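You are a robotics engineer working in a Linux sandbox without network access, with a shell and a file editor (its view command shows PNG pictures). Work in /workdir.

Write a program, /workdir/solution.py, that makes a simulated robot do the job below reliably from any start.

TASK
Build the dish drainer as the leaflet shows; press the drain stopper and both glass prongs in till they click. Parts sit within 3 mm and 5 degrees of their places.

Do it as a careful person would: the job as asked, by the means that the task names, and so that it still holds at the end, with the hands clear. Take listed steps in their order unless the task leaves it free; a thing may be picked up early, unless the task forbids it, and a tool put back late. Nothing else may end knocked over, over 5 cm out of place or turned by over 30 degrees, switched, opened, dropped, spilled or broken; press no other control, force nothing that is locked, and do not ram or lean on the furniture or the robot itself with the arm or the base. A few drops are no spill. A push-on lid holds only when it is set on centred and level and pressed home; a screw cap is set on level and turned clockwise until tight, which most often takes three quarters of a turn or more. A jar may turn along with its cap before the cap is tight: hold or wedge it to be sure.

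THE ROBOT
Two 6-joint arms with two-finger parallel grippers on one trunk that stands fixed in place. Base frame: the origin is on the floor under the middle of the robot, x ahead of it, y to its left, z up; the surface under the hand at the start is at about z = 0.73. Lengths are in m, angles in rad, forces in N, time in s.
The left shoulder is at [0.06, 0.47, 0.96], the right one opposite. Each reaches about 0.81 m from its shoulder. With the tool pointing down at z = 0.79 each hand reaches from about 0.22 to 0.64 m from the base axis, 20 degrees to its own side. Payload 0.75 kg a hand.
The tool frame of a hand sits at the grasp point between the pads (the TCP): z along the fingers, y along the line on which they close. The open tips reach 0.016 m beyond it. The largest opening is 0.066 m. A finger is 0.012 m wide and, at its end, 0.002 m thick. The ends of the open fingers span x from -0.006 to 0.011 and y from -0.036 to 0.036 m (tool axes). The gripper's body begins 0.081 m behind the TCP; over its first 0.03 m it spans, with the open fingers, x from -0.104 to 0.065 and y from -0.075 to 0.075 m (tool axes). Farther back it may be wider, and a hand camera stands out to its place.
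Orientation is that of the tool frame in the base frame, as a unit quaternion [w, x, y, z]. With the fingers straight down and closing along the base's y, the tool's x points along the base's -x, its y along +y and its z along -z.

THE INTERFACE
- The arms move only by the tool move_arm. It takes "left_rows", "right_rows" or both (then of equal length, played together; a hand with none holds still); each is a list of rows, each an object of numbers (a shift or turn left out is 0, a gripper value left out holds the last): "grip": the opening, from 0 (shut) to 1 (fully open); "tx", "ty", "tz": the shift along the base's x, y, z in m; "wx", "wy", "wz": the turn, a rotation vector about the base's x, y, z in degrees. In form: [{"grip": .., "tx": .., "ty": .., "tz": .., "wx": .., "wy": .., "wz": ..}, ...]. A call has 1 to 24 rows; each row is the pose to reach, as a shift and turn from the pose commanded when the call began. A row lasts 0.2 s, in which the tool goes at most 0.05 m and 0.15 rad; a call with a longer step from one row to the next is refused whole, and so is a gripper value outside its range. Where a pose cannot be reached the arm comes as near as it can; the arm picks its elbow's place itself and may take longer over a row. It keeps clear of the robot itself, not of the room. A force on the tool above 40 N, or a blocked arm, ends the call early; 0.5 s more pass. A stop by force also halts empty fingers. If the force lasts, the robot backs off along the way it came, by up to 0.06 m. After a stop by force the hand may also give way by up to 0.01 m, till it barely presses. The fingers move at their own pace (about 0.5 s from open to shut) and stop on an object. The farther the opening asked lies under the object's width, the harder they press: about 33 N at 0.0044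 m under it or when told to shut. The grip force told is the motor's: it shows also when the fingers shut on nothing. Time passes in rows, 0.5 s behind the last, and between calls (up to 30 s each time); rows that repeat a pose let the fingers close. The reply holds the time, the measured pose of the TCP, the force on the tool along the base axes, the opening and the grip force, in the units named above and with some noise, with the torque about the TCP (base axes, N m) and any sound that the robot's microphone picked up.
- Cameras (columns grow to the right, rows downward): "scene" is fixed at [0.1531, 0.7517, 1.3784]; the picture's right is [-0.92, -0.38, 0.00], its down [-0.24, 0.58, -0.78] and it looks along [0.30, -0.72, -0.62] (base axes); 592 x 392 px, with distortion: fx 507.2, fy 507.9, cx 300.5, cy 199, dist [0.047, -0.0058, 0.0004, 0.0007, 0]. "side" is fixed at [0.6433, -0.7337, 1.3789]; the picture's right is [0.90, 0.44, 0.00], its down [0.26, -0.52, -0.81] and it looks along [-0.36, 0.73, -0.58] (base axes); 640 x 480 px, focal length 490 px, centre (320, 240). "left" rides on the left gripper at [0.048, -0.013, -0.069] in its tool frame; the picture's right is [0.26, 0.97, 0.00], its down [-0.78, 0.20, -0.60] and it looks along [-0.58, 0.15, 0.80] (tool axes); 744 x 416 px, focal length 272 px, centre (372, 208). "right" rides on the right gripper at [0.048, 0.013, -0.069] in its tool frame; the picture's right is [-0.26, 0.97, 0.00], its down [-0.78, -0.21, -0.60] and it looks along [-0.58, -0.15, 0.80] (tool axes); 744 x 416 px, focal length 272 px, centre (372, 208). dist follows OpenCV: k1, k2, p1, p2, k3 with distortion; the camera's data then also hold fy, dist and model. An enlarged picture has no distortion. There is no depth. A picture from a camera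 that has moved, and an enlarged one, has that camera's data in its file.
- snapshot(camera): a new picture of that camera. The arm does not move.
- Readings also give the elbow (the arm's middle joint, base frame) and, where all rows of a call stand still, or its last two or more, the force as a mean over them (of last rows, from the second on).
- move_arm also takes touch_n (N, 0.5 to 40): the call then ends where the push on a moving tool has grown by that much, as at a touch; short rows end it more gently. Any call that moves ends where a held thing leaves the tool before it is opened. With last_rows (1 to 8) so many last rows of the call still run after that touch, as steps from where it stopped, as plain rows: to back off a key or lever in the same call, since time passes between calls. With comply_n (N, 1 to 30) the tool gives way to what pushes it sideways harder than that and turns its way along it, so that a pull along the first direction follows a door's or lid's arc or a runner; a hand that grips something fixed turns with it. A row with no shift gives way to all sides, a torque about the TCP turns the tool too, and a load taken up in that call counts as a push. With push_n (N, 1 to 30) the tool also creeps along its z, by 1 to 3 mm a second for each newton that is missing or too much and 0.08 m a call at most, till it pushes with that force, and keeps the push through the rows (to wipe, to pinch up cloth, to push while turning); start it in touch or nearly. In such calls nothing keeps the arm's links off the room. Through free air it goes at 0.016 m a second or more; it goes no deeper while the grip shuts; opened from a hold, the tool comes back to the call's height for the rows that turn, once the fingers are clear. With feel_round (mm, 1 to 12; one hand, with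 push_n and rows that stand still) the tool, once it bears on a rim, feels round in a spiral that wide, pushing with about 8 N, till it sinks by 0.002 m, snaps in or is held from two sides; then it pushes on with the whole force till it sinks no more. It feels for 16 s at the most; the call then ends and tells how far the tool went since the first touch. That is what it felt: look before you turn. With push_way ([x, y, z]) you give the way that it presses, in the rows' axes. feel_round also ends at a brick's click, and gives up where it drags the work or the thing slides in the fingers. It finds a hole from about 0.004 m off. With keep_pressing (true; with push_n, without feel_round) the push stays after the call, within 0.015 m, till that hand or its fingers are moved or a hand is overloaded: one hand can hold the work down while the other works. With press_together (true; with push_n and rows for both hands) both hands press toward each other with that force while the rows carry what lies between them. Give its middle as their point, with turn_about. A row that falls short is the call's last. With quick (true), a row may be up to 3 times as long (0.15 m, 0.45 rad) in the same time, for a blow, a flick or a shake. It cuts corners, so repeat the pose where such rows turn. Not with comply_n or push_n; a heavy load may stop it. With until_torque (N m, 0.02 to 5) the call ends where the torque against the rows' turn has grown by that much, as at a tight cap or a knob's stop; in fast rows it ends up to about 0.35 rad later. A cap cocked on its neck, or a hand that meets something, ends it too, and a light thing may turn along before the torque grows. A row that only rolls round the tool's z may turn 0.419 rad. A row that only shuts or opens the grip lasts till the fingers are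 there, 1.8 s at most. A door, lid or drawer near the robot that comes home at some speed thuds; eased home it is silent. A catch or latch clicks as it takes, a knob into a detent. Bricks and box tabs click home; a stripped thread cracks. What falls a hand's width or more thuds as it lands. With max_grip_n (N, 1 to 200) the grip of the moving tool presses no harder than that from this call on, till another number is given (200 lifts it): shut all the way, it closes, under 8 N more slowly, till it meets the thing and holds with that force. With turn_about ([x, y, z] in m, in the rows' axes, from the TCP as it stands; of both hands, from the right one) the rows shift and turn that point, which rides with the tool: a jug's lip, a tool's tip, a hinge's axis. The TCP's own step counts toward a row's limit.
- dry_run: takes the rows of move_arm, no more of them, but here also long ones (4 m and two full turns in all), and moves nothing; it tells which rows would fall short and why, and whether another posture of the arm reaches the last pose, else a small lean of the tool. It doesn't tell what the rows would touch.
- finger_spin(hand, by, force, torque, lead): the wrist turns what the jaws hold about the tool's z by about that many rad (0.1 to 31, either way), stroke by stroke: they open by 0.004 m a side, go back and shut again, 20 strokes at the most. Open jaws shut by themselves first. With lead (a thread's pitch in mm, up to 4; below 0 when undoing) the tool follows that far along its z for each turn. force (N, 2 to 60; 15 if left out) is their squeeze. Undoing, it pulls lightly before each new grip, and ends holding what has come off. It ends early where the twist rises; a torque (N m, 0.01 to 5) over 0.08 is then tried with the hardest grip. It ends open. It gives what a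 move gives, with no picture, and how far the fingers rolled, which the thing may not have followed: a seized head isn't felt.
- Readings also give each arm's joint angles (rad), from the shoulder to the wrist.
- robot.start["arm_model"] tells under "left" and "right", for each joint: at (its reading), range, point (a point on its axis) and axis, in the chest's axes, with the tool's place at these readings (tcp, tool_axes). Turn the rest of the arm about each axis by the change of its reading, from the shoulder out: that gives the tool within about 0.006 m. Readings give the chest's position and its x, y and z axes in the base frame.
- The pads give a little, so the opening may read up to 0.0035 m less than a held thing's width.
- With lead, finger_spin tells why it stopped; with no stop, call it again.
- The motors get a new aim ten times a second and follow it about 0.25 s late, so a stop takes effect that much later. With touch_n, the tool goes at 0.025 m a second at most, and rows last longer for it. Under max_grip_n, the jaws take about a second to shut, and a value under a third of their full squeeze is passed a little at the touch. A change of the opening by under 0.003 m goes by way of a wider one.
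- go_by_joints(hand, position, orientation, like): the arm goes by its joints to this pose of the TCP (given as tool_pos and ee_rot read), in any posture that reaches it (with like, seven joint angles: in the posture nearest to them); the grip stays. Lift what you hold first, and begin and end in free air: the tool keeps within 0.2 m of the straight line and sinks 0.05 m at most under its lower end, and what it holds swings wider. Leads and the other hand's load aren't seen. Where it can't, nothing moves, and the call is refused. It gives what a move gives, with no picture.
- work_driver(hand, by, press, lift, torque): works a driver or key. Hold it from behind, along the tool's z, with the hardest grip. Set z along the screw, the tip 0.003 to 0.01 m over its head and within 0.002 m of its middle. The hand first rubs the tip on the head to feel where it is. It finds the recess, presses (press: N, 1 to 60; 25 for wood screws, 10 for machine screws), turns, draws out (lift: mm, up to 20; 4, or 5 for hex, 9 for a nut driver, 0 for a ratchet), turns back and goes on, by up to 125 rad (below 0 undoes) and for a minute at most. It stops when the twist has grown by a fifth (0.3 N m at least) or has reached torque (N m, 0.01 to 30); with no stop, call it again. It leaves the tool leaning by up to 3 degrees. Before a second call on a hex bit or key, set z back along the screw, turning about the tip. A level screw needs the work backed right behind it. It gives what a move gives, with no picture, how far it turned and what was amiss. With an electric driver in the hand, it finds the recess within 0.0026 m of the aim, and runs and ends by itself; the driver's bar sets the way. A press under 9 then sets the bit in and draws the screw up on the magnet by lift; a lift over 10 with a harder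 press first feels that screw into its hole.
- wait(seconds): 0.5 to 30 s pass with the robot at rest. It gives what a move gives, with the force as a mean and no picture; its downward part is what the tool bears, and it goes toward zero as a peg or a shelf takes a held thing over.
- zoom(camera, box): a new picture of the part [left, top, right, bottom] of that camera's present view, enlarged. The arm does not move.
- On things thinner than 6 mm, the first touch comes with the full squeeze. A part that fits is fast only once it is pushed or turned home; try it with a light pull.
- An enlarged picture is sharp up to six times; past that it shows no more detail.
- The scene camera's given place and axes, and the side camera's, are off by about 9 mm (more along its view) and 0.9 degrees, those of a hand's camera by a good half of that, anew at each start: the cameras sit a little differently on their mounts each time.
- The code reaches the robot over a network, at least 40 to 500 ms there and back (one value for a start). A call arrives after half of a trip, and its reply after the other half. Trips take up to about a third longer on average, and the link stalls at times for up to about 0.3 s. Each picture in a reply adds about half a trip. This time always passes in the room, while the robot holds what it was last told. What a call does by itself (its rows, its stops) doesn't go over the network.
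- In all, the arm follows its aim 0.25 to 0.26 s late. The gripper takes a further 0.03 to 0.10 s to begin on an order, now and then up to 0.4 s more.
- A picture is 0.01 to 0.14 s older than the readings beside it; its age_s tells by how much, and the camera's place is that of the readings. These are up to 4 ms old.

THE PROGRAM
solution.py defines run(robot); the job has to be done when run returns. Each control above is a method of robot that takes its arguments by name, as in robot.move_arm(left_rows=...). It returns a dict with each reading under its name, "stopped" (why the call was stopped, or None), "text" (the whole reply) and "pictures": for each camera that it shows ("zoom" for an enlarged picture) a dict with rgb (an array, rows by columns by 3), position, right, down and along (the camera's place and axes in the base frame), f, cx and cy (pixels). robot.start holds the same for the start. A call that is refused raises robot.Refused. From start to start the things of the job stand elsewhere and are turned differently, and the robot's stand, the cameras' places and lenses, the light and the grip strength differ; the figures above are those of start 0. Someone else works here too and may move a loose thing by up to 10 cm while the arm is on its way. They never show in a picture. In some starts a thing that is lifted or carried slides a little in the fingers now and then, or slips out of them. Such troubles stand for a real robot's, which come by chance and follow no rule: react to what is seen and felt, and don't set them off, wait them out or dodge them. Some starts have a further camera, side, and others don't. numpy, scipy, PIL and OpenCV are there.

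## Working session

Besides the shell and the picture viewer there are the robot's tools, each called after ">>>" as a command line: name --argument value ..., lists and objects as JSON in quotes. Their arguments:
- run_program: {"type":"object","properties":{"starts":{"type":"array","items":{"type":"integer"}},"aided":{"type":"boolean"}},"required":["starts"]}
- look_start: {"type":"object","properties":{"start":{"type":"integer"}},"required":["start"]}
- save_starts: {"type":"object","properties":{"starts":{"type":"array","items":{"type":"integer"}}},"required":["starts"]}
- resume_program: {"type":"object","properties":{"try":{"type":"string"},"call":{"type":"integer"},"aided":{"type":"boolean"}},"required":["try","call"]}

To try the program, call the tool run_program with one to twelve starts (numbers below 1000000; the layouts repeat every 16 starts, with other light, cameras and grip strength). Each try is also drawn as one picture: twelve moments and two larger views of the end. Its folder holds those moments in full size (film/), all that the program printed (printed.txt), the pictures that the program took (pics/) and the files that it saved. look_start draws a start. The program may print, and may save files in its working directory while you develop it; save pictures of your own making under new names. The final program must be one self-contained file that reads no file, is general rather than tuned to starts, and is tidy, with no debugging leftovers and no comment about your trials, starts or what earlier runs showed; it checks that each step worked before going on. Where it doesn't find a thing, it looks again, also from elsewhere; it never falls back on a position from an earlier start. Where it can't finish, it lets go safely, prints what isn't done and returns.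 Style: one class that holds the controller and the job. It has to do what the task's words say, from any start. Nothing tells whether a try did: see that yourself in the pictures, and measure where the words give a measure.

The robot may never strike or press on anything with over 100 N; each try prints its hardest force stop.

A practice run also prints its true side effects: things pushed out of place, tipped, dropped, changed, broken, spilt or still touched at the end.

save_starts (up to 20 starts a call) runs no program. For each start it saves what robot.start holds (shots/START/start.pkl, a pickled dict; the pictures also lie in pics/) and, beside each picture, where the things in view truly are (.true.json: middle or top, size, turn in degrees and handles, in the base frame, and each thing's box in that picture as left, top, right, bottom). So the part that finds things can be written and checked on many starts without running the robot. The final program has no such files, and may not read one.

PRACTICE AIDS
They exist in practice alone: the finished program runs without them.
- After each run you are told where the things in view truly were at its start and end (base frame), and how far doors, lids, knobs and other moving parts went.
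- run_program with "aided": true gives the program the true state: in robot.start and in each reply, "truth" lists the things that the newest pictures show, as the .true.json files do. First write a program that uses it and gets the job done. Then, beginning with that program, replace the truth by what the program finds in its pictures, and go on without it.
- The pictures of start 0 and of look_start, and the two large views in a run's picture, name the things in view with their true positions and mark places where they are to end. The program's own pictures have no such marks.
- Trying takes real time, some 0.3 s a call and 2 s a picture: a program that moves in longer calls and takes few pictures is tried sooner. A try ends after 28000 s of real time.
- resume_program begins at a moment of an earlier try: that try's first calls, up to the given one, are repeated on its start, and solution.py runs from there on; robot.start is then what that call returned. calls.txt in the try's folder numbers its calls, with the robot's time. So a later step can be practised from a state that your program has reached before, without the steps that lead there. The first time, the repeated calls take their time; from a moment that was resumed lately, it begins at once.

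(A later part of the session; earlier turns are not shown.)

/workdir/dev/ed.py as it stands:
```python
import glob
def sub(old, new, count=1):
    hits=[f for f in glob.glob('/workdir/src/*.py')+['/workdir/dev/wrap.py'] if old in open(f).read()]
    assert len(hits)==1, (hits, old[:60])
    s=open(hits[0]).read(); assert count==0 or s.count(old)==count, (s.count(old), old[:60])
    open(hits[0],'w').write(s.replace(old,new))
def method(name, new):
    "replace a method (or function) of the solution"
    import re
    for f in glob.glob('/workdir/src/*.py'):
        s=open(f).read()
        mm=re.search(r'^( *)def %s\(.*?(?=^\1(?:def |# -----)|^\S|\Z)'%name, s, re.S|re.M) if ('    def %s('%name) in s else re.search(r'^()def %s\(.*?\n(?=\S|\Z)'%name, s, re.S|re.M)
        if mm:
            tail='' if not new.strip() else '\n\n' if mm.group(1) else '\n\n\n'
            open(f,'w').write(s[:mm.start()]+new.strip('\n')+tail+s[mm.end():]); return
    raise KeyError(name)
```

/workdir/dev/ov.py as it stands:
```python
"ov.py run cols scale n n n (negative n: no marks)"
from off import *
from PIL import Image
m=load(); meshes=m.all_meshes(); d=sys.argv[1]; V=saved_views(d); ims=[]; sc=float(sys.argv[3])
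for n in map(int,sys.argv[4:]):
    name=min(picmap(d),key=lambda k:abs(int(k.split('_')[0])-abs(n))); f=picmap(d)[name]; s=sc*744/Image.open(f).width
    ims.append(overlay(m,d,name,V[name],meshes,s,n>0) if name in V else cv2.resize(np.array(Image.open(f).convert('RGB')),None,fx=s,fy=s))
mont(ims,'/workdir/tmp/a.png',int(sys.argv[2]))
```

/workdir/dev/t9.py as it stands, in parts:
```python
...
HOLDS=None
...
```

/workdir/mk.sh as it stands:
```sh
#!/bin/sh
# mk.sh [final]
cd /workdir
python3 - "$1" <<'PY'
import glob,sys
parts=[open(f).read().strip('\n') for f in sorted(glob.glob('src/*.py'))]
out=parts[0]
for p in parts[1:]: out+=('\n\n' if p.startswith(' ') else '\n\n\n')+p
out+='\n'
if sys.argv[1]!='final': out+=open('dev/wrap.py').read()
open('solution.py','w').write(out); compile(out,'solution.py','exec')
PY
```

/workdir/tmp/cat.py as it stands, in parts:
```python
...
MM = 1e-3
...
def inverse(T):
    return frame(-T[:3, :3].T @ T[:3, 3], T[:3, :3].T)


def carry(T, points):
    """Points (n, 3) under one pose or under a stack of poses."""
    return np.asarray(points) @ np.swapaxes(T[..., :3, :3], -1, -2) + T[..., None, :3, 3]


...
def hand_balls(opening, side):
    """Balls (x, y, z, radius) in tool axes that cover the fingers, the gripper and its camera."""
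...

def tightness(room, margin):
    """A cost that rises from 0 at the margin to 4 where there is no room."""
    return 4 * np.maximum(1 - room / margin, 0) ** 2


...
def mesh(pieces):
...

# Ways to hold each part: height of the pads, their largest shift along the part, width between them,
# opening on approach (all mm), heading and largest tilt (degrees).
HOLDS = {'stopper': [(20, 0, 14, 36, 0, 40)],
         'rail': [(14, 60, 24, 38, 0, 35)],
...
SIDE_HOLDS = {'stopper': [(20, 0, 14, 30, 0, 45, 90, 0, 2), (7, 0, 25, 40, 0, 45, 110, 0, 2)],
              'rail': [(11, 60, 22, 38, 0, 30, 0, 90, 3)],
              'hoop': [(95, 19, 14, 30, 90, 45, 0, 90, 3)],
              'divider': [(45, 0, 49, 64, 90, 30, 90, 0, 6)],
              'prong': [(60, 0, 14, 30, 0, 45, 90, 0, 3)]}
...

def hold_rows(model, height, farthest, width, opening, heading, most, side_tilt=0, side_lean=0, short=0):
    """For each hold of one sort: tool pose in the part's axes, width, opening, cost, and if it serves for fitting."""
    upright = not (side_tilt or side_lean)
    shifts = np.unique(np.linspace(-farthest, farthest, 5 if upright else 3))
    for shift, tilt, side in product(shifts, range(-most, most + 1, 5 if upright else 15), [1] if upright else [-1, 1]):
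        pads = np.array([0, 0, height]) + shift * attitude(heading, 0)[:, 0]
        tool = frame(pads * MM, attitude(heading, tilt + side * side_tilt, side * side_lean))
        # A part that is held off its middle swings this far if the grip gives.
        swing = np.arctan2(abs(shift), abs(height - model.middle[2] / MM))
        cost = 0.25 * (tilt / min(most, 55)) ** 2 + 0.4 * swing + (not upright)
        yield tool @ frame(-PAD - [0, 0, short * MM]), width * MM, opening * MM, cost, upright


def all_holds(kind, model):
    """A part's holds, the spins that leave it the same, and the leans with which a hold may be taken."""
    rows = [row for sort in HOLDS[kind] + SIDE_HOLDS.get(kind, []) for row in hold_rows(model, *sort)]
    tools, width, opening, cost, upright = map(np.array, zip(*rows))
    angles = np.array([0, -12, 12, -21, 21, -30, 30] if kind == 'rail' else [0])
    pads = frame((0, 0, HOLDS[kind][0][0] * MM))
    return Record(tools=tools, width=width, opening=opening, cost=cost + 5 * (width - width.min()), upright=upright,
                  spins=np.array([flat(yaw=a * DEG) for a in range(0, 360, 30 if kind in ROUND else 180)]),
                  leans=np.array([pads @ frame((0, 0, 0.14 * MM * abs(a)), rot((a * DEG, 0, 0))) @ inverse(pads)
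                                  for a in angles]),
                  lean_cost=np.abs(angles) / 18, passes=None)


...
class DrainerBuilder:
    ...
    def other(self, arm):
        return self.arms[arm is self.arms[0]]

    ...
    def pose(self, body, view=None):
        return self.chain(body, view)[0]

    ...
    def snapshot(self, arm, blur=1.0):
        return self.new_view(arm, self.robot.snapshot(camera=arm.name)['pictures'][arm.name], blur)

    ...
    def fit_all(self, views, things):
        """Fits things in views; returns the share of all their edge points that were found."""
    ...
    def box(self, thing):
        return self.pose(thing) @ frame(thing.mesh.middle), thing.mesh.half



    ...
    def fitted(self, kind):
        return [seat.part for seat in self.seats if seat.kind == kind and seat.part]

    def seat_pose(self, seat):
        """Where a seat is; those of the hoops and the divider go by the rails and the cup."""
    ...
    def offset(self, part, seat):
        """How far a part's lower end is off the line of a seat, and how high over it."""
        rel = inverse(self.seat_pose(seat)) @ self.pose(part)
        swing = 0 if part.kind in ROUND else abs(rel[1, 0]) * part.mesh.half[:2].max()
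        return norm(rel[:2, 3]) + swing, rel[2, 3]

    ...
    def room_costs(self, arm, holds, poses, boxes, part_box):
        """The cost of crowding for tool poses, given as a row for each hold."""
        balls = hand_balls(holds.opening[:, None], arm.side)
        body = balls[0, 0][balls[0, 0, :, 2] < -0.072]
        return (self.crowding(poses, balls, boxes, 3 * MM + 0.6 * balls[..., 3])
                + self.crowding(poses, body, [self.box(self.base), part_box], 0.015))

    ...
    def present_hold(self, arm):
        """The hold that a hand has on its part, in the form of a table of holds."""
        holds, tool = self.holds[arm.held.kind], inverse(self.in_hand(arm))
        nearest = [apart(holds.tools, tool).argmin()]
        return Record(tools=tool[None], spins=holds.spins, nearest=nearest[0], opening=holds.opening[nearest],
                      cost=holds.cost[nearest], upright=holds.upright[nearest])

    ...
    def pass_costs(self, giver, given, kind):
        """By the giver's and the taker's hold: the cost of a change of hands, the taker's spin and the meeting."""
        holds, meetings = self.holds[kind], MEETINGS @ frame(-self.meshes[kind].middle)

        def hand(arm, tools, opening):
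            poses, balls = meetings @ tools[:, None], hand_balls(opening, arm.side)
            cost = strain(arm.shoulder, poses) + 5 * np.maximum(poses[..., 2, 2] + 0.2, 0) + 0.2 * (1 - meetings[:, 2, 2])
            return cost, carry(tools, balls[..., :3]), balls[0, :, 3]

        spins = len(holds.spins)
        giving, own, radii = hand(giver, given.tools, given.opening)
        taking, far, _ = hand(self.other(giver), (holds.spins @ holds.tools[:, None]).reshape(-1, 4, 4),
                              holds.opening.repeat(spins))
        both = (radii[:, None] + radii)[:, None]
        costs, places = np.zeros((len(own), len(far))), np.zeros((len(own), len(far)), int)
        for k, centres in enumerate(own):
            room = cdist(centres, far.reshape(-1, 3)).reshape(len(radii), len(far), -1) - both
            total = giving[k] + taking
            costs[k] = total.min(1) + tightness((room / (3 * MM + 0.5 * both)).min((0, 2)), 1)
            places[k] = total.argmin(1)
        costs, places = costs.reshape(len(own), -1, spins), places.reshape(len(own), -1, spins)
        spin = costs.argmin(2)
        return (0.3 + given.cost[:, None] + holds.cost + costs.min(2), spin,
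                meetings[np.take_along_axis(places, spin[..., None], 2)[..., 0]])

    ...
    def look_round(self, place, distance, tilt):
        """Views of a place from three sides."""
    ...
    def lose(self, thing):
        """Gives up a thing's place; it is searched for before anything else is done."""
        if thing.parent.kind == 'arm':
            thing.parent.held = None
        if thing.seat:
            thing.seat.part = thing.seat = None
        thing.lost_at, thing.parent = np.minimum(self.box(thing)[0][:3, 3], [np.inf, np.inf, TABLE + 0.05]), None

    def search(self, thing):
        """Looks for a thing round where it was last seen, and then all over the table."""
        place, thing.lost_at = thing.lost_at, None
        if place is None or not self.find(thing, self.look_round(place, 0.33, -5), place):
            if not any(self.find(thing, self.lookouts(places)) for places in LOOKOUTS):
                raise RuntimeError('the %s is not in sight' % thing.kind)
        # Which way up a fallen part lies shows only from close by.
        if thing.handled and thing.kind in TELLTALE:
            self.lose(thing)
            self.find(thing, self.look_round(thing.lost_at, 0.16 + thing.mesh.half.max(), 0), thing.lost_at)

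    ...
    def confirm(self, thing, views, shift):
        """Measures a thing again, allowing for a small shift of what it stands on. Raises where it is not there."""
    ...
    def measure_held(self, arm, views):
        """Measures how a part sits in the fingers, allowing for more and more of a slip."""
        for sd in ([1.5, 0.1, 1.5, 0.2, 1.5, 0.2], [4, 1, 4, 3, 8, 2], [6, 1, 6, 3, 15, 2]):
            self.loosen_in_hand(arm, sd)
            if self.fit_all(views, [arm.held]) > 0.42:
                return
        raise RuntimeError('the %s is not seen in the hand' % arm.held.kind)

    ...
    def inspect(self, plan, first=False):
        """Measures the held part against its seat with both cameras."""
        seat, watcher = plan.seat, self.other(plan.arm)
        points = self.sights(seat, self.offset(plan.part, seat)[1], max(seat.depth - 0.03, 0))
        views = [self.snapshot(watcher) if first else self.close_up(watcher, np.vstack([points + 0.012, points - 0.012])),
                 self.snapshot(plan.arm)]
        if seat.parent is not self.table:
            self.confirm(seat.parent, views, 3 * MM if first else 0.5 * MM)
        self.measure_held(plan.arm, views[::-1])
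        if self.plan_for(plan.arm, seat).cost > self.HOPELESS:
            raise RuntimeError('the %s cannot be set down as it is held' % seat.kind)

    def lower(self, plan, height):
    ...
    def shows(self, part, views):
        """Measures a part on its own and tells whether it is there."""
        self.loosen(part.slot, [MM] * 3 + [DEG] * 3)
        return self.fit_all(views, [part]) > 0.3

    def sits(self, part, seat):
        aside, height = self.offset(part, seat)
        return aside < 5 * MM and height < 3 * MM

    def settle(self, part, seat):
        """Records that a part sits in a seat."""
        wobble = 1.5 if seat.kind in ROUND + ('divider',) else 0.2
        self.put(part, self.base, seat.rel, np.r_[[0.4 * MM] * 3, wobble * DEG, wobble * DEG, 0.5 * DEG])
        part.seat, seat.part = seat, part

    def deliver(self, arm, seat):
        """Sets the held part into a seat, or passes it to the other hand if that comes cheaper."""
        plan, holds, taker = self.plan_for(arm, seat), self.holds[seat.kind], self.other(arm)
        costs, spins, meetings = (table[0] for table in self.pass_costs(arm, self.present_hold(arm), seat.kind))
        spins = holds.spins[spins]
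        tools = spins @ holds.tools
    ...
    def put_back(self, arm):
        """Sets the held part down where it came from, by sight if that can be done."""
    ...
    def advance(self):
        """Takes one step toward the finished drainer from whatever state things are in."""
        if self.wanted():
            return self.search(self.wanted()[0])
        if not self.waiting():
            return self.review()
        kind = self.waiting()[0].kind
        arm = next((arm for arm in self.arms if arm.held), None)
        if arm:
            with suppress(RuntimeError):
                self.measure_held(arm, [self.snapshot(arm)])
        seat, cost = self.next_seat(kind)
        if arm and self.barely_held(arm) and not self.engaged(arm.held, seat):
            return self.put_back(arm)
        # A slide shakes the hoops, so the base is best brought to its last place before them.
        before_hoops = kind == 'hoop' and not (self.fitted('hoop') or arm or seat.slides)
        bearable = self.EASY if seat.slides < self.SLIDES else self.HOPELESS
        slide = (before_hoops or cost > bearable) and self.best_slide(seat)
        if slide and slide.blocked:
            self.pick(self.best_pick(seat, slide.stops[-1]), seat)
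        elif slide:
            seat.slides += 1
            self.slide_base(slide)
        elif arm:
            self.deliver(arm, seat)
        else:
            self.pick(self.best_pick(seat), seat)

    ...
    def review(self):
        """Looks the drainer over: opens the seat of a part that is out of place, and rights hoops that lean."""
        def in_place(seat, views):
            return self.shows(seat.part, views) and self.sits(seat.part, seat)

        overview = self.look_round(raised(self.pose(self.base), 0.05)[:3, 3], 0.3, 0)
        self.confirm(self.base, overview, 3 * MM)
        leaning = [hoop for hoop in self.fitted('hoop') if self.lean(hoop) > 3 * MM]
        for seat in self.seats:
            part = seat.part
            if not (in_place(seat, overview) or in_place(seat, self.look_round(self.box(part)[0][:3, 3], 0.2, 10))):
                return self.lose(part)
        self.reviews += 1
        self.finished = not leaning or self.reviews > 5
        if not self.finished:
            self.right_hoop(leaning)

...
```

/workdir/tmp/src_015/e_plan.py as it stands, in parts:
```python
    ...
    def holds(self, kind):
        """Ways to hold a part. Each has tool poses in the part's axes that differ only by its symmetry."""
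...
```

View /workdir/tmp/a.png

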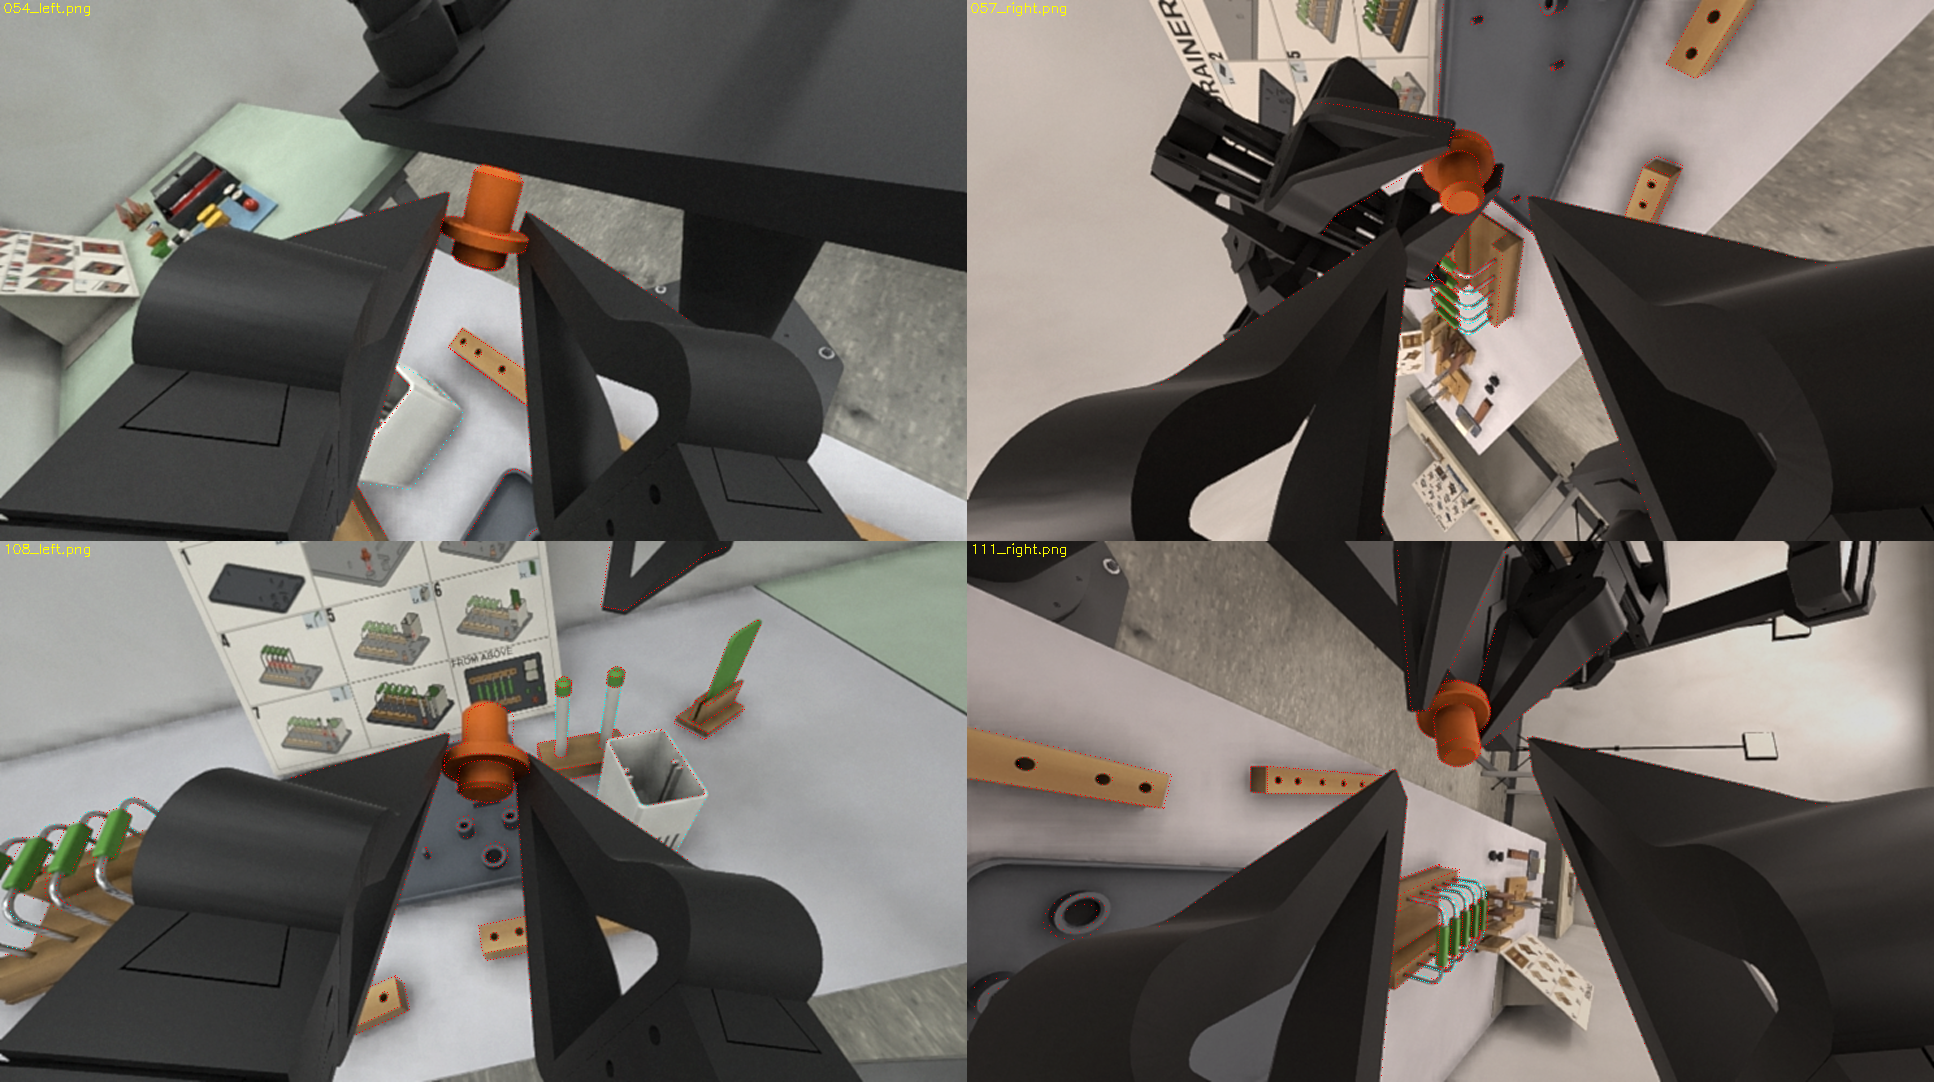

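```bash
cd /workdir/dev; cat > e1.py <<'E'
from ed import *
sub('''def tightness(room, margin):''','''def grip_balls(holds, side):
    """For each of some holds, balls that cover the open hand and its finger tips on their way to shut."""
    tips = [hand_balls(opening, side)[:, :12] for opening in (holds.width, (holds.width + holds.opening) / 2)]
    return np.concatenate([hand_balls(holds.opening, side), *tips], 1)


def tightness(room, margin):''')
sub("balls = hand_balls(holds.opening[:, None], arm.side)","balls = grip_balls(holds, arm.side)[:, None]")
sub('''opening=holds.opening[nearest],
                      cost=''','''opening=holds.opening[nearest],
                      width=holds.width[nearest], cost=''')
sub('''        def hand(arm, tools, opening):
            poses, balls = meetings @ tools[:, None], hand_balls(opening, arm.side)
''','''        def hand(arm, table, spins):
            tools = (spins @ table.tools[:, None]).reshape(-1, 4, 4)
            poses, balls = meetings @ tools[:, None], grip_balls(table, arm.side).repeat(len(spins), 0)
''')
sub('''        giving, own, radii = hand(giver, given.tools, given.opening)
        taking, far, _ = hand(self.other(giver), (holds.spins @ holds.tools[:, None]).reshape(-1, 4, 4),
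                              holds.opening.repeat(spins))
''','''        giving, own, radii = hand(giver, given, holds.spins[:1])
        taking, far, _ = hand(self.other(giver), holds, holds.spins)
''')
sub("# Ways to hold each part: height of the pads, their largest shift along the part, width between them,\n# opening on approach (all mm), heading and largest tilt (degrees).",
    "# Ways to hold each part, the best first: height of the pads, their largest shift along the part,\n# width between them, opening on approach (all mm), heading and largest tilt (degrees).")
sub("'stopper': [(20, 0, 14, 36, 0, 40)],","'stopper': [(20, 0, 14, 36, 0, 40), (23, 0, 14, 36, 0, 20)],")
sub("def hold_rows(model, height,","def hold_rows(model, rank, height,")
sub("+ 0.4 * swing + (not upright)","+ 0.4 * swing + 0.22 * rank + (not upright)")
sub("    rows = [row for sort in HOLDS[kind] + SIDE_HOLDS.get(kind, []) for row in hold_rows(model, *sort)]",
    "    rows = [row for sorts in (HOLDS[kind], SIDE_HOLDS.get(kind, [])) for rank, sort in enumerate(sorts)\n            for row in hold_rows(model, rank, *sort)]")
sub("cost=cost + 5 * (width - width.min()),","cost=cost,")
sub('''                self.lose(thing)
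                raise RuntimeError('the fingers missed''','''                if thing.parent.kind != 'arm':
                    self.lose(thing)
                raise RuntimeError('the fingers missed''')
E
python3 e1.py; cd ..; ./mk.sh; cd dev; cat t9.py
```

```text
"offline planning on true layouts"
from off import *
m = load()
EXTRA={10:('prong holder',.711,-.224,91)}
for S,d in ((1,'014_start1'),(3,'015_start3'),(6,'015_start6'),(7,'014_start7')):
    k='prong holder' if S in (1,6) else 'divider rack'
    l=[l for l in open(f'/workdir/runs/{d}/log.txt') if f'find {k} True' in l][0]; v=l.split('[')[1].replace(']','').split(); EXTRA[S]=(k,float(v[0]),float(v[1]),float(v[3]))
HOLDS=None
def setup(S):
    global HOLDS
    st=pickle.load(open(f'/workdir/shots/{S}/start.pkl','rb'))
    b=m.DrainerBuilder(types.SimpleNamespace(start=st)); tr=truths(S); HOLDS=b.holds=HOLDS or b.holds
    if S in EXTRA: tr.append(dict(name=EXTRA[S][0],centre=EXTRA[S][1:3],yaw=EXTRA[S][3]))
    for th in b.things:
        if th.parent: continue
        t=[t for t in tr if t['name']==NAME.get(th.kind,th.kind)][0]; tr.remove(t)
        b.put(th,b.table,m.flat(*t['centre'][:2],0,np.radians(t['yaw'])),np.zeros(6))
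    b.note_surroundings()
    return b
def desc(b,g):
    T=g.tool@m.frame(m.PAD); return '%s%d/%d'%(g.arm.name[0].upper(),round(np.degrees(np.arccos(-T[2,2]))),round(1e3*m.norm(T[:2,3])))
def simulate(b):
    out=[]
    def slide(sl):
        out.append('[SLIDE %s%s]'%(sl.arm.name[0],np.round(sl.stops[-1][:2]*100).astype(int))); b.base.rel=m.frame(sl.stops[-1])@b.base.rel
    def take(g):
        b.put(g.part,g.arm,m.inverse(b.holds[g.part.kind].tools[g.hold]),np.zeros(6)); g.arm.held=g.part; b.other(g.arm).held=None
    def pick(g,seat):
        c=b.seat_costs([seat])[0,0]; out.append(' %s%s:%.1f%s'%(seat.kind[0],desc(b,g),c,'!!'*bool(c>2.5))); take(g)
    def change(g,M): out.append('>%s(%d)'%(desc(b,g),np.degrees(np.arccos(min(1,M[2,2]))))); take(g)
    def install(plan):
        s=m.strain(plan.arm.shoulder,b.tool_over(plan,0.03))
        if s>1: out.append('{%.1f}'%s)
        plan.arm.held=None; b.settle(plan.part,plan.seat)
    b.slide_base,b.install,b.pick,b.change_hands=slide,install,pick,change; b.snapshot=b.measure_held=lambda *a:None
    while b.waiting() and len(out)<40: b.advance()
    return ''.join(out)
if __name__=='__main__':
  for S in map(int, sys.argv[1:]):
    b=setup(S); t0=time.time(); print(S,simulate(b),'%.0fs'%(time.time()-t0),flush=True)
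```

```bash
cd /workdir/dev; (python3 t9.py 0 1 2 3 4 5 6 7 > /tmp/a1.txt &  python3 t9.py 8 9 10 11 12 13 14 15 > /tmp/a2.txt; wait); cat /tmp/a1.txt /tmp/a2.txt
```

```text
0  sR10/0:0.1 rL5/0:0.1[SLIDE r[-3  0]] rL35/0:0.8[SLIDE l[-7  4]] hL0/0:0.1 hL0/0:0.1 hL0/0:0.1 hL5/0:0.1 hL15/0:0.2 cR0/0:0.1 dR10/0:0.2 pR15/0:0.1 pR15/0:0.1 27s
1  sR5/0:0.1 rL10/0:0.2[SLIDE l[-1  4]] rL30/0:0.6[SLIDE l[-9 -1]] hL5/0:0.1 hL5/0:0.1 hL5/0:0.1 hL10/0:0.1 hL20/0:0.2 cR20/0:0.3 dR35/0:0.4 pR15/0:0.1 pR20/0:0.1 21s
2  sR0/0:0.0 rL25/0:0.4 rR15/0:8.0!![SLIDE l[-10  -8]][SLIDE l[0 9]] hL5/0:0.1 hL10/0:0.1 hL20/0:0.2 hL25/10:0.6 hL40/19:1.0 cR0/0:0.1 dR10/0:0.1 pR5/0:0.0 pR5/0:0.0 23s
3  sR20/0:0.2 rL0/0:0.1 rL35/0:1.0[SLIDE l[-10  -2]] hL0/0:0.0 hL0/0:0.0 hL0/0:0.0 hL0/0:0.1 hL10/0:0.1 cR30/0:0.4 dR40/0:0.6 pR20/0:0.1 pR30/0:0.3 22s
4  sR30/0:0.4 rL5/0:0.1[SLIDE l[-6  1]] rL5/0:0.3 hL0/0:0.0 hL0/0:0.0 hL5/0:0.1 hL15/0:0.1 hL25/0:0.3 cR30/0:0.4 dR50/0:0.8 pR10/0:0.0 pR15/0:0.1 21s
5  sR5/0:0.0 rR0/0:0.1 rR30/0:0.6[SLIDE l[-10   9]] hL0/0:0.1 hL0/0:0.1 hL0/0:0.1 hL5/0:0.1 hL15/0:0.2 cR5/0:0.0 dR0/0:0.1 pR0/0:0.0 pR0/0:0.0 21s
6  sR20/0:0.1 rL5/0:0.1 rR28/0:1.1[SLIDE r[-9  4]] hL0/0:0.0 hL0/0:0.1 hL0/0:0.1 hL5/0:0.1 hL15/0:0.2 cR5/0:0.1 dR5/0:0.1 pR0/0:0.0 pR0/0:0.0 25s
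7  sR0/0:0.0 rL20/0:0.1 rR25/0:1.0[SLIDE l[-10   7]] hL0/0:0.0 hL0/0:0.0 hL5/0:0.1 hL15/0:0.1 hL20/0:0.3 cR5/0:0.1 dR5/0:0.1 pR0/0:0.0 pR0/0:0.0 24s
8  sR5/0:0.0 rL5/0:0.1 rL30/0:0.7[SLIDE l[-8  6]] hL0/0:0.0 hL0/0:0.0 hL0/0:0.1 hL5/0:0.1 hL15/0:0.1 cR0/0:0.1 dR10/0:0.1 pR0/0:0.0 pR5/0:0.0 27s
9  sR0/0:0.3 rL20/0:0.2[SLIDE r[-8  0]] rL25/0:0.9[SLIDE r[-2  1]] hL0/0:0.1 hL5/0:0.1 hL20/0:0.2 hL25/19:0.7 hL45/19:1.2 cR5/0:0.1 dR0/0:0.1 pR0/0:0.0 pR0/0:0.0 23s
10  sR5/0:0.0 rL20/0:0.4[SLIDE l[-5  7]] rL30/0:0.6[SLIDE l[-5 -1]] hL0/0:0.0 hL0/0:0.0 hL5/0:0.1 hL15/0:0.1 hL20/0:0.2 cR30/0:0.4 dR40/0:0.5 pR40/0:0.5 pR45/0:1.0 24s
11  sR10/0:0.1 rL10/0:0.2 rL30/60:1.9[SLIDE l[-10   1]] hL0/0:0.0 hL0/0:0.0 hL5/0:0.0 hL15/0:0.1 hL20/0:0.2 cR25/0:0.3 dR35/0:0.5 pR10/0:0.1 pR15/0:0.1 22s
12  sR35/0:0.7 rR0/0:0.1 rR35/0:0.8[SLIDE r[-10   3]] hL5/0:0.1 hL15/0:0.1 hL20/0:0.4 hL25/0:2.0 hL20/0:2.2>R60/19(29) cR0/0:0.1 dR5/0:0.1 pR0/0:0.0 pR0/0:0.0 28s
13  sR5/0:0.0 rR20/0:0.4 rR15/0:7.6!![SLIDE l[-10  -3]][SLIDE l[0 9]] hL5/0:0.1 hL10/0:0.1 hL20/0:0.2 hL25/19:0.6 hL35/19:1.6 cR5/0:0.1 dR15/0:0.2 pR5/0:0.0 pR10/0:0.0 24s
14  sR20/0:0.3 rR5/0:0.1 rR19/0:0.9[SLIDE r[-10   6]] hL30/0:0.3 hL50/19:1.6 hL60/0:1.6>R20/19(30) hL50/9:1.7>R25/19(30) hL60/0:1.6>R25/19(29) cR10/0:0.1 dR10/0:0.4 pR10/0:0.0 pR20/0:0.1 33s
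15  sR0/0:0.0 rL21/0:1.4 rL26/60:3.2!! hL0/0:0.0 hL0/0:0.0 hL0/0:0.1 hL5/0:0.1 hL15/0:0.2 cR25/0:0.3 dR35/0:0.4 pR5/0:0.0 pR15/0:0.1 25s
```

```bash
cd /workdir; for f in runs/0{19,20,21,23,24}_start*/log.txt; do awk -v f=$f '/PLACE/{k=$4} /STUCK/&&k=="divider"{print f,$0}' $f; done | grep -v 024_start5 | cut -c1-120; cat > dev/t52.py <<'E'
import re,glob,numpy as np
for f in sorted(glob.glob('/workdir/runs/02[0-4]_start*/log.txt')):
    k=None; out=[]; F=0
    for l in open(f):
        if 'PLACE' in l: k=l.split()[3]
        if 'PICK' in l or 'REVIEW' in l: k=None
        if k=='divider' and 'steer' in l: F=max(F,float(l.split('[')[-1].split()[-1][:-1]))
        if k=='divider' and 'confirm base' in l:
            v=np.array(re.findall(r'cu.:([\d.]+)/(\d+)',l),float)
            if len(v): out.append('%.2f/%d'%(v.prod(1).sum()/v[:,1].sum(),v[:,1].sum()))
    print(f[14:-8],F,*out)
E
python3 dev/t52.py | cut -c1-130
```

```text
runs/019_start14/log.txt 578 863s STUCK [-3.0 -5.2 1.9][-0.1 0.3 0.1]
runs/019_start14/log.txt 604 896s STUCK [-0.8 -5.1 2.2][0.3 0.0 -0.2]
runs/019_start14/log.txt 611 898s STUCK [0.0 -6.5 1.2][-0.6 0.0 0.0]
runs/019_start15/log.txt 463 590s STUCK [-4.0 -2.7 0.6][-0.1 0.2 -0.0]
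020_start11 10.0 0.79/177 0.79/172 0.80/331
020_start16 0
020_start17 8.0 0.73/210 0.75/210 0.78/371
020_start18 7.0 0.78/338 0.79/333
020_start19 8.0 0.74/141 0.81/205 0.83/226 0.49/134
020_start20 10.0 0.74/263 0.79/261 0.81/266 0.71/352
020_start21 7.0 0.80/337 0.79/338
020_start23 7.0 0.77/129 0.78/122
021_start16 8.0 0.71/277 0.72/272
021_start18 10.0 0.79/340 0.78/342
021_start20 9.0 0.76/285 0.79/232 0.80/242 0.77/356
021_start24 9.0 0.74/133 0.79/123
021_start25 7.0 0.79/317 0.80/348 0.80/337
021_start26 0
023_start20 8.0 0.76/256 0.78/227 0.81/233 0.73/336
023_start22 7.0 0.59/112 0.78/353 0.77/352
023_start26 6.0 0.76/216 0.82/218 0.82/220 0.72/329
023_start27 0
023_start28 6.0 0.77/134 0.79/123
023_start29 6.0 0.81/309 0.78/295
023_start30 6.0 0.76/323 0.83/352 0.82/350
023_start31 6.0 0.79/325 0.79/331
024_start0 0
024_start12 11.0 0.78/281 0.78/277 0.81/265 0.81/361
024_start2 7.0 0.80/318 0.79/320
024_start3 6.0 0.73/183 0.76/188 0.70/158
024_start5 34.0 0.22/151 0.17/428 0.20/279 0.18/333 0.11/394 0.09/341 0.18/136 0.13/376 0.13/347 0.12/360 0.12/349 0.47/194 0.32/5
024_start8 6.0 0.69/123 0.76/258 0.74/260 0.78/339
```

```bash
cd /workdir/dev; cat > e2.py <<'E'
from ed import *
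sub('''            self.confirm(seat.parent, views, 3 * MM if first else 0.5 * MM)
''','''            self.confirm(seat.parent, views, 3 * MM if first else 0.5 * MM)
        if seat.kind == 'divider' and seat.parent is self.base and self.fit_all(views, self.fitted('cup')) < 0.4:
            self.verify(*self.fitted('cup'), views)
            raise RuntimeError('the cup has shifted')
''')
method('sits','''
    def sits(self, part, seat):
        aside, height = self.offset(part, seat)
        feet = carry(inverse(self.seat_pose(seat)) @ self.pose(part), part.mesh.corners[::2])
        return aside < 5 * MM and height < 3 * MM and feet[:, 2].max() < 5 * MM

    def verify(self, part, views):
        """Makes sure that a fitted part is in its seat, from close by if the views leave doubt. Raises if not."""
        def in_place(views):
            return self.shows(part, views) and self.sits(part, part.seat)

        if not (in_place(views) or in_place(self.look_round(self.box(part)[0][:3, 3], 0.2, 10))):
            self.lose(part)
            raise RuntimeError('the %s is out of its seat' % part.kind)
''')
sub('''        def in_place(seat, views):
            return self.shows(seat.part, views) and self.sits(seat.part, seat)

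''','')
sub('''            part = seat.part
            if not (in_place(seat, overview) or in_place(seat, self.look_round(self.box(part)[0][:3, 3], 0.2, 10))):
                return self.lose(part)
''','''            self.verify(seat.part, overview)
''')
sub('''                self.measure_held(arm, [self.snapshot(arm)])
        seat, cost''','''                self.measure_held(arm, [self.snapshot(arm)])
            if arm.held.kind != kind:
                return self.put_back(arm)
        seat, cost''')
E
python3 e2.py; cd ..; grep -n -A60 "TESTDROP prong" runs/024_start8/log.txt | grep -v "steer\|watch" | cut -c1-190 | head -50
```

```text
458:585 866s TESTDROP prong
459-587 871s FAILED test drop
463-593 879s find prong True [0.572 -0.333 0.737] 91 prong holder err [-1.0 3.8 0.2] tilt 0.8/0
467-599 894s find prong True [0.571 -0.335 0.737] 90 prong holder err [-0.8 2.6 0.2] tilt 0.2/0
468-599 894s PICK prong R0/0 real 1432
469-601 902s   confirm prong True [-5.7 -5.0 0.0][-0.0 -0.0 13.3] prh:0.62/234 prh:0.73/149 prh:0.04/151 prh:0.10/155 prh:0.71/147 prh:0.65/237
470-603 905s   confirm prong True [1.1 -0.7 -0.1][-0.0 0.0 0.5] prh:0.69/262 prh:0.63/238 prh:0.16/238 prh:0.18/239 prh:0.63/238 prh:0.68/263
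473-608 912s   grip 0.0000 0.0146
474-610 914s   held  prh:0.58/238 inhand [0.4 -0.6 -0.4][0.3 0.0 0.0] err [0.7 1.6 0.3] tilt 0.5/1
475-610 914s PLACE prong right [85 -34 10]
477-615 928s   confirm base True [0.6 0.0 -0.1][0.0 -0.0 0.0] baf:0.84/172 bah:0.78/201 hof:0.65/173 hoh:0.57/89 hof:0.65/144 hoh:0.54/87 hof:0.69/161 hoh:0.55/48 hof:0.62/96 hoh:0.54/75 hof
478-615 928s   held [-2.3 -6.2 151.9][0.7 -0.3 -0.2] prh:0.56/240 prf:0.67/164 inhand [0.1 0.0 -0.3][0.0 -0.0 0.1] err [0.4 1.1 1.0] tilt 0.6/1
481-620 935s   confirm base True [0.1 0.6 0.0][-0.0 0.0 0.0] bao:0.79/227 bah:0.77/200 hoo:0.71/176 hoh:0.71/88 hoo:0.74/120 hoh:0.80/54 hoh:0.71/32 hoo:0.63/94 hoh:0.70/83 dio:0.74/64 dih:0
482-620 935s   held [-0.4 0.1 27.4][0.1 -0.1 -0.3] prh:0.59/240 pro:0.84/60 inhand [-0.1 0.1 0.2][-0.1 -0.0 0.1] err [-0.4 1.0 0.6] tilt 0.0/0
485-624 938s   confirm base True [0.1 0.1 0.0][-0.0 -0.0 0.0] bao:0.80/209 bah:0.76/192 hoo:0.71/182 hoh:0.73/84 hoo:0.78/134 hoh:0.67/51 hoh:0.66/30 hoo:0.63/96 hoh:0.70/83 dio:0.76/58 dih:
486-624 938s   held [-0.4 0.4 19.8][0.0 0.0 -0.1] prh:0.57/240 pro:0.86/60 inhand [-0.2 0.0 0.1][-0.0 -0.1 0.2] err [-0.3 0.3 -0.0] tilt 0.2/0
496-634 951s   !! None snap []
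498-636 954s   grip 0.0340 0.0335
499-639 956s   confirm base True [-0.3 -0.0 0.0][-0.0 -0.0 -0.0] bao:0.77/199 bah:0.69/192 hoo:0.70/200 hoh:0.68/149 hoo:0.78/114 hoh:0.71/86 hoh:0.73/73 hoo:0.62/105 hoh:0.74/100 hoh:0.77/6
500-639 956s END prong True pro:0.80/137 prh:0.72/197 [0.2 0.2] err [0.1 0.2 0.4] tilt 0.2/0
501-639 956s PICK prong R0/0 real 1536
502-641 961s   confirm prong False [-0.5 -0.7 -730.6][-0.0 -0.0 -0.3] prh:0.64/261 prh:0.14/155 prh:0.15/158 prh:0.64/261
503-643 964s   grip 0.0657 0.0657
504-644 966s FAILED the prong holder is not where it was
508-650 977s find prong holder True [0.565 -0.312 0.730] 105 table 
509-650 977s PICK prong R0/0 real 1562
510-652 981s   confirm prong False [0.4 0.1 -730.5][0.0 -0.0 -0.2] prh:0.68/266 prh:0.11/158 prh:0.13/156 prh:0.68/266
511-654 984s   grip 0.0657 0.0657
512-655 986s FAILED the prong holder is not where it was
516-660 992s find prong holder True [0.565 -0.312 0.730] 105 table 
517-660 992s PICK prong R0/0 real 1584
518-662 998s   confirm prong True [-0.7 0.0 0.0][-0.0 -0.0 -0.0] prh:0.81/283 prh:0.10/154 prh:0.14/154 prh:0.81/283
```

```bash
cd /workdir; sed -n 445,459p runs/024_start8/log.txt | cut -c1-170; sed -n 519,600p runs/024_start8/log.txt | grep -v "steer\|watch\|grip" | cut -c1-150 | head -32; cd dev; python3 ov.py 024_start8 2 1.0 580 599 601 662
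```

```text
568 844s     steer [0.3 0.5 14.4][-0.4 -0.3 -0.2] push 0.0 F [-17 17 1]
569 845s     steer [-2.9 3.5 5.5][0.3 0.3 -0.4] push 4.0 F [1 -1 5]
570 846s     steer [-1.7 3.0 1.0][0.3 0.1 -0.2] push 2.0 F [-13 16 4]
571 848s     steer [-0.2 -0.1 0.8][-0.3 -0.1 0.2] push 1.0 F [4 -2 5]
573 850s   grip 0.0240 0.0239
576 852s   confirm base True [-0.4 -0.3 0.1][0.0 -0.0 -0.0] bao:0.76/203 baf:0.88/22 hoo:0.75/200 hoo:0.75/100 hoo:0.79/45 hoo:0.79/136 hoo:0.78/13 dio:0.73/98 dif:0.85/6
576 852s END divider True dio:0.75/97 dif:0.73/97 [1.5 1.4] err [-0.3 1.2 0.5] tilt 0.5/180
576 852s PICK prong R0/0 real 1370
578 857s   confirm prong True [0.7 0.5 0.0][0.0 -0.0 -0.2] prh:0.67/258 prh:0.66/171 prh:0.74/175
580 859s   confirm prong True [0.0 -0.2 -0.0][0.0 0.0 0.1] prh:0.70/264 prh:0.63/228 prh:0.71/231
581 861s     steer [-0.2 -0.1 1.2][-0.0 -0.3 0.0] push None F [3 0 5]
583 864s     steer [-1.0 0.3 0.2][0.1 0.0 0.0] push None F [3 1 5]
585 866s   grip 0.0000 0.0146
585 866s TESTDROP prong
587 871s FAILED test drop
664 1001s   confirm prong False [0.6 0.5 -730.4][-0.0 -0.0 -0.1] prh:0.58/270 prh:0.07/232 prh:0.12/235 prh:0.58/270
667 1006s FAILED the prong holder is not where it was
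672 1012s find prong holder True [0.564 -0.312 0.730] 105 table 
672 1012s PICK prong R0/0 real 1609
674 1016s   confirm prong True [-0.2 -0.0 -0.0][0.0 -0.0 0.0] prh:0.81/208 prh:0.08/153 prh:0.16/149 prh:0.81/208
676 1018s   confirm prong False [0.8 0.2 -730.4][0.0 -0.0 -0.2] prh:0.65/219 prh:0.12/237 prh:0.14/237 prh:0.65/219
679 1023s FAILED the prong holder is not where it was
684 1032s find prong holder True [0.564 -0.313 0.730] 105 table 
684 1032s PICK prong R0/0 real 1637
686 1039s   confirm prong True [0.6 -0.1 0.0][-0.0 -0.0 -0.3] prh:0.77/241 prh:0.11/154 prh:0.14/154 prh:0.77/241
688 1041s   confirm prong False [-0.1 0.3 -730.3][0.0 0.0 0.1] prh:0.70/261 prh:0.08/239 prh:0.14/237 prh:0.70/261
691 1046s FAILED the prong holder is not where it was
696 1053s find prong holder True [0.564 -0.313 0.730] 105 table 
696 1053s PICK prong R0/0 real 1663
698 1057s   confirm prong False [0.8 -0.2 -730.3][0.0 -0.0 -0.2] prh:0.81/122 prh:0.13/149 prh:0.16/150 prh:0.81/122
701 1061s FAILED the prong holder is not where it was
706 1071s find prong holder True [0.564 -0.313 0.730] 104 table 
706 1071s PICK prong R0/0 real 1688
709 1080s   confirm prong True [0.4 0.3 0.0][-0.0 -0.0 0.0] prh:0.70/242 prh:0.18/156 prh:0.26/158 prh:0.70/242
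711 1082s   confirm prong False [-0.2 0.1 -730.3][-0.0 -0.0 -0.1] prh:0.65/268 prh:0.08/238 prh:0.18/239 prh:0.65/268
714 1087s FAILED the prong holder is not where it was
719 1095s find prong holder True [0.564 -0.313 0.730] 104 table 
719 1095s PICK prong R0/0 real 1716
721 1098s   confirm prong False [0.8 -0.0 -730.2][0.0 -0.0 -0.4] prh:0.71/125 prh:0.11/156 prh:0.15/158 prh:0.71/125
724 1103s FAILED the prong holder is not where it was
729 1114s find prong holder True [0.564 -0.314 0.730] 104 table 
729 1114s PICK prong R5/0 real 1741
733 1129s   confirm prong True [0.4 0.7 0.0][-0.0 0.0 -0.1] prh:0.78/265 prh:0.24/150 prh:0.28/149 prh:0.78/265
735 1131s   confirm prong True [0.1 0.4 0.0][-0.0 -0.0 0.1] prh:0.80/256 prh:0.18/213 prh:0.23/217 prh:0.80/256
743 1143s FAILED the fingers missed the prong
749 1154s find prong True [0.558 -0.291 0.737] 105 prong holder err [-0.1 0.8 -1.1] tilt 9.2/9
755 1170s find prong True [0.558 -0.292 0.737] 104 prong holder err [0.1 0.3 -0.7] tilt 9.2/9
```

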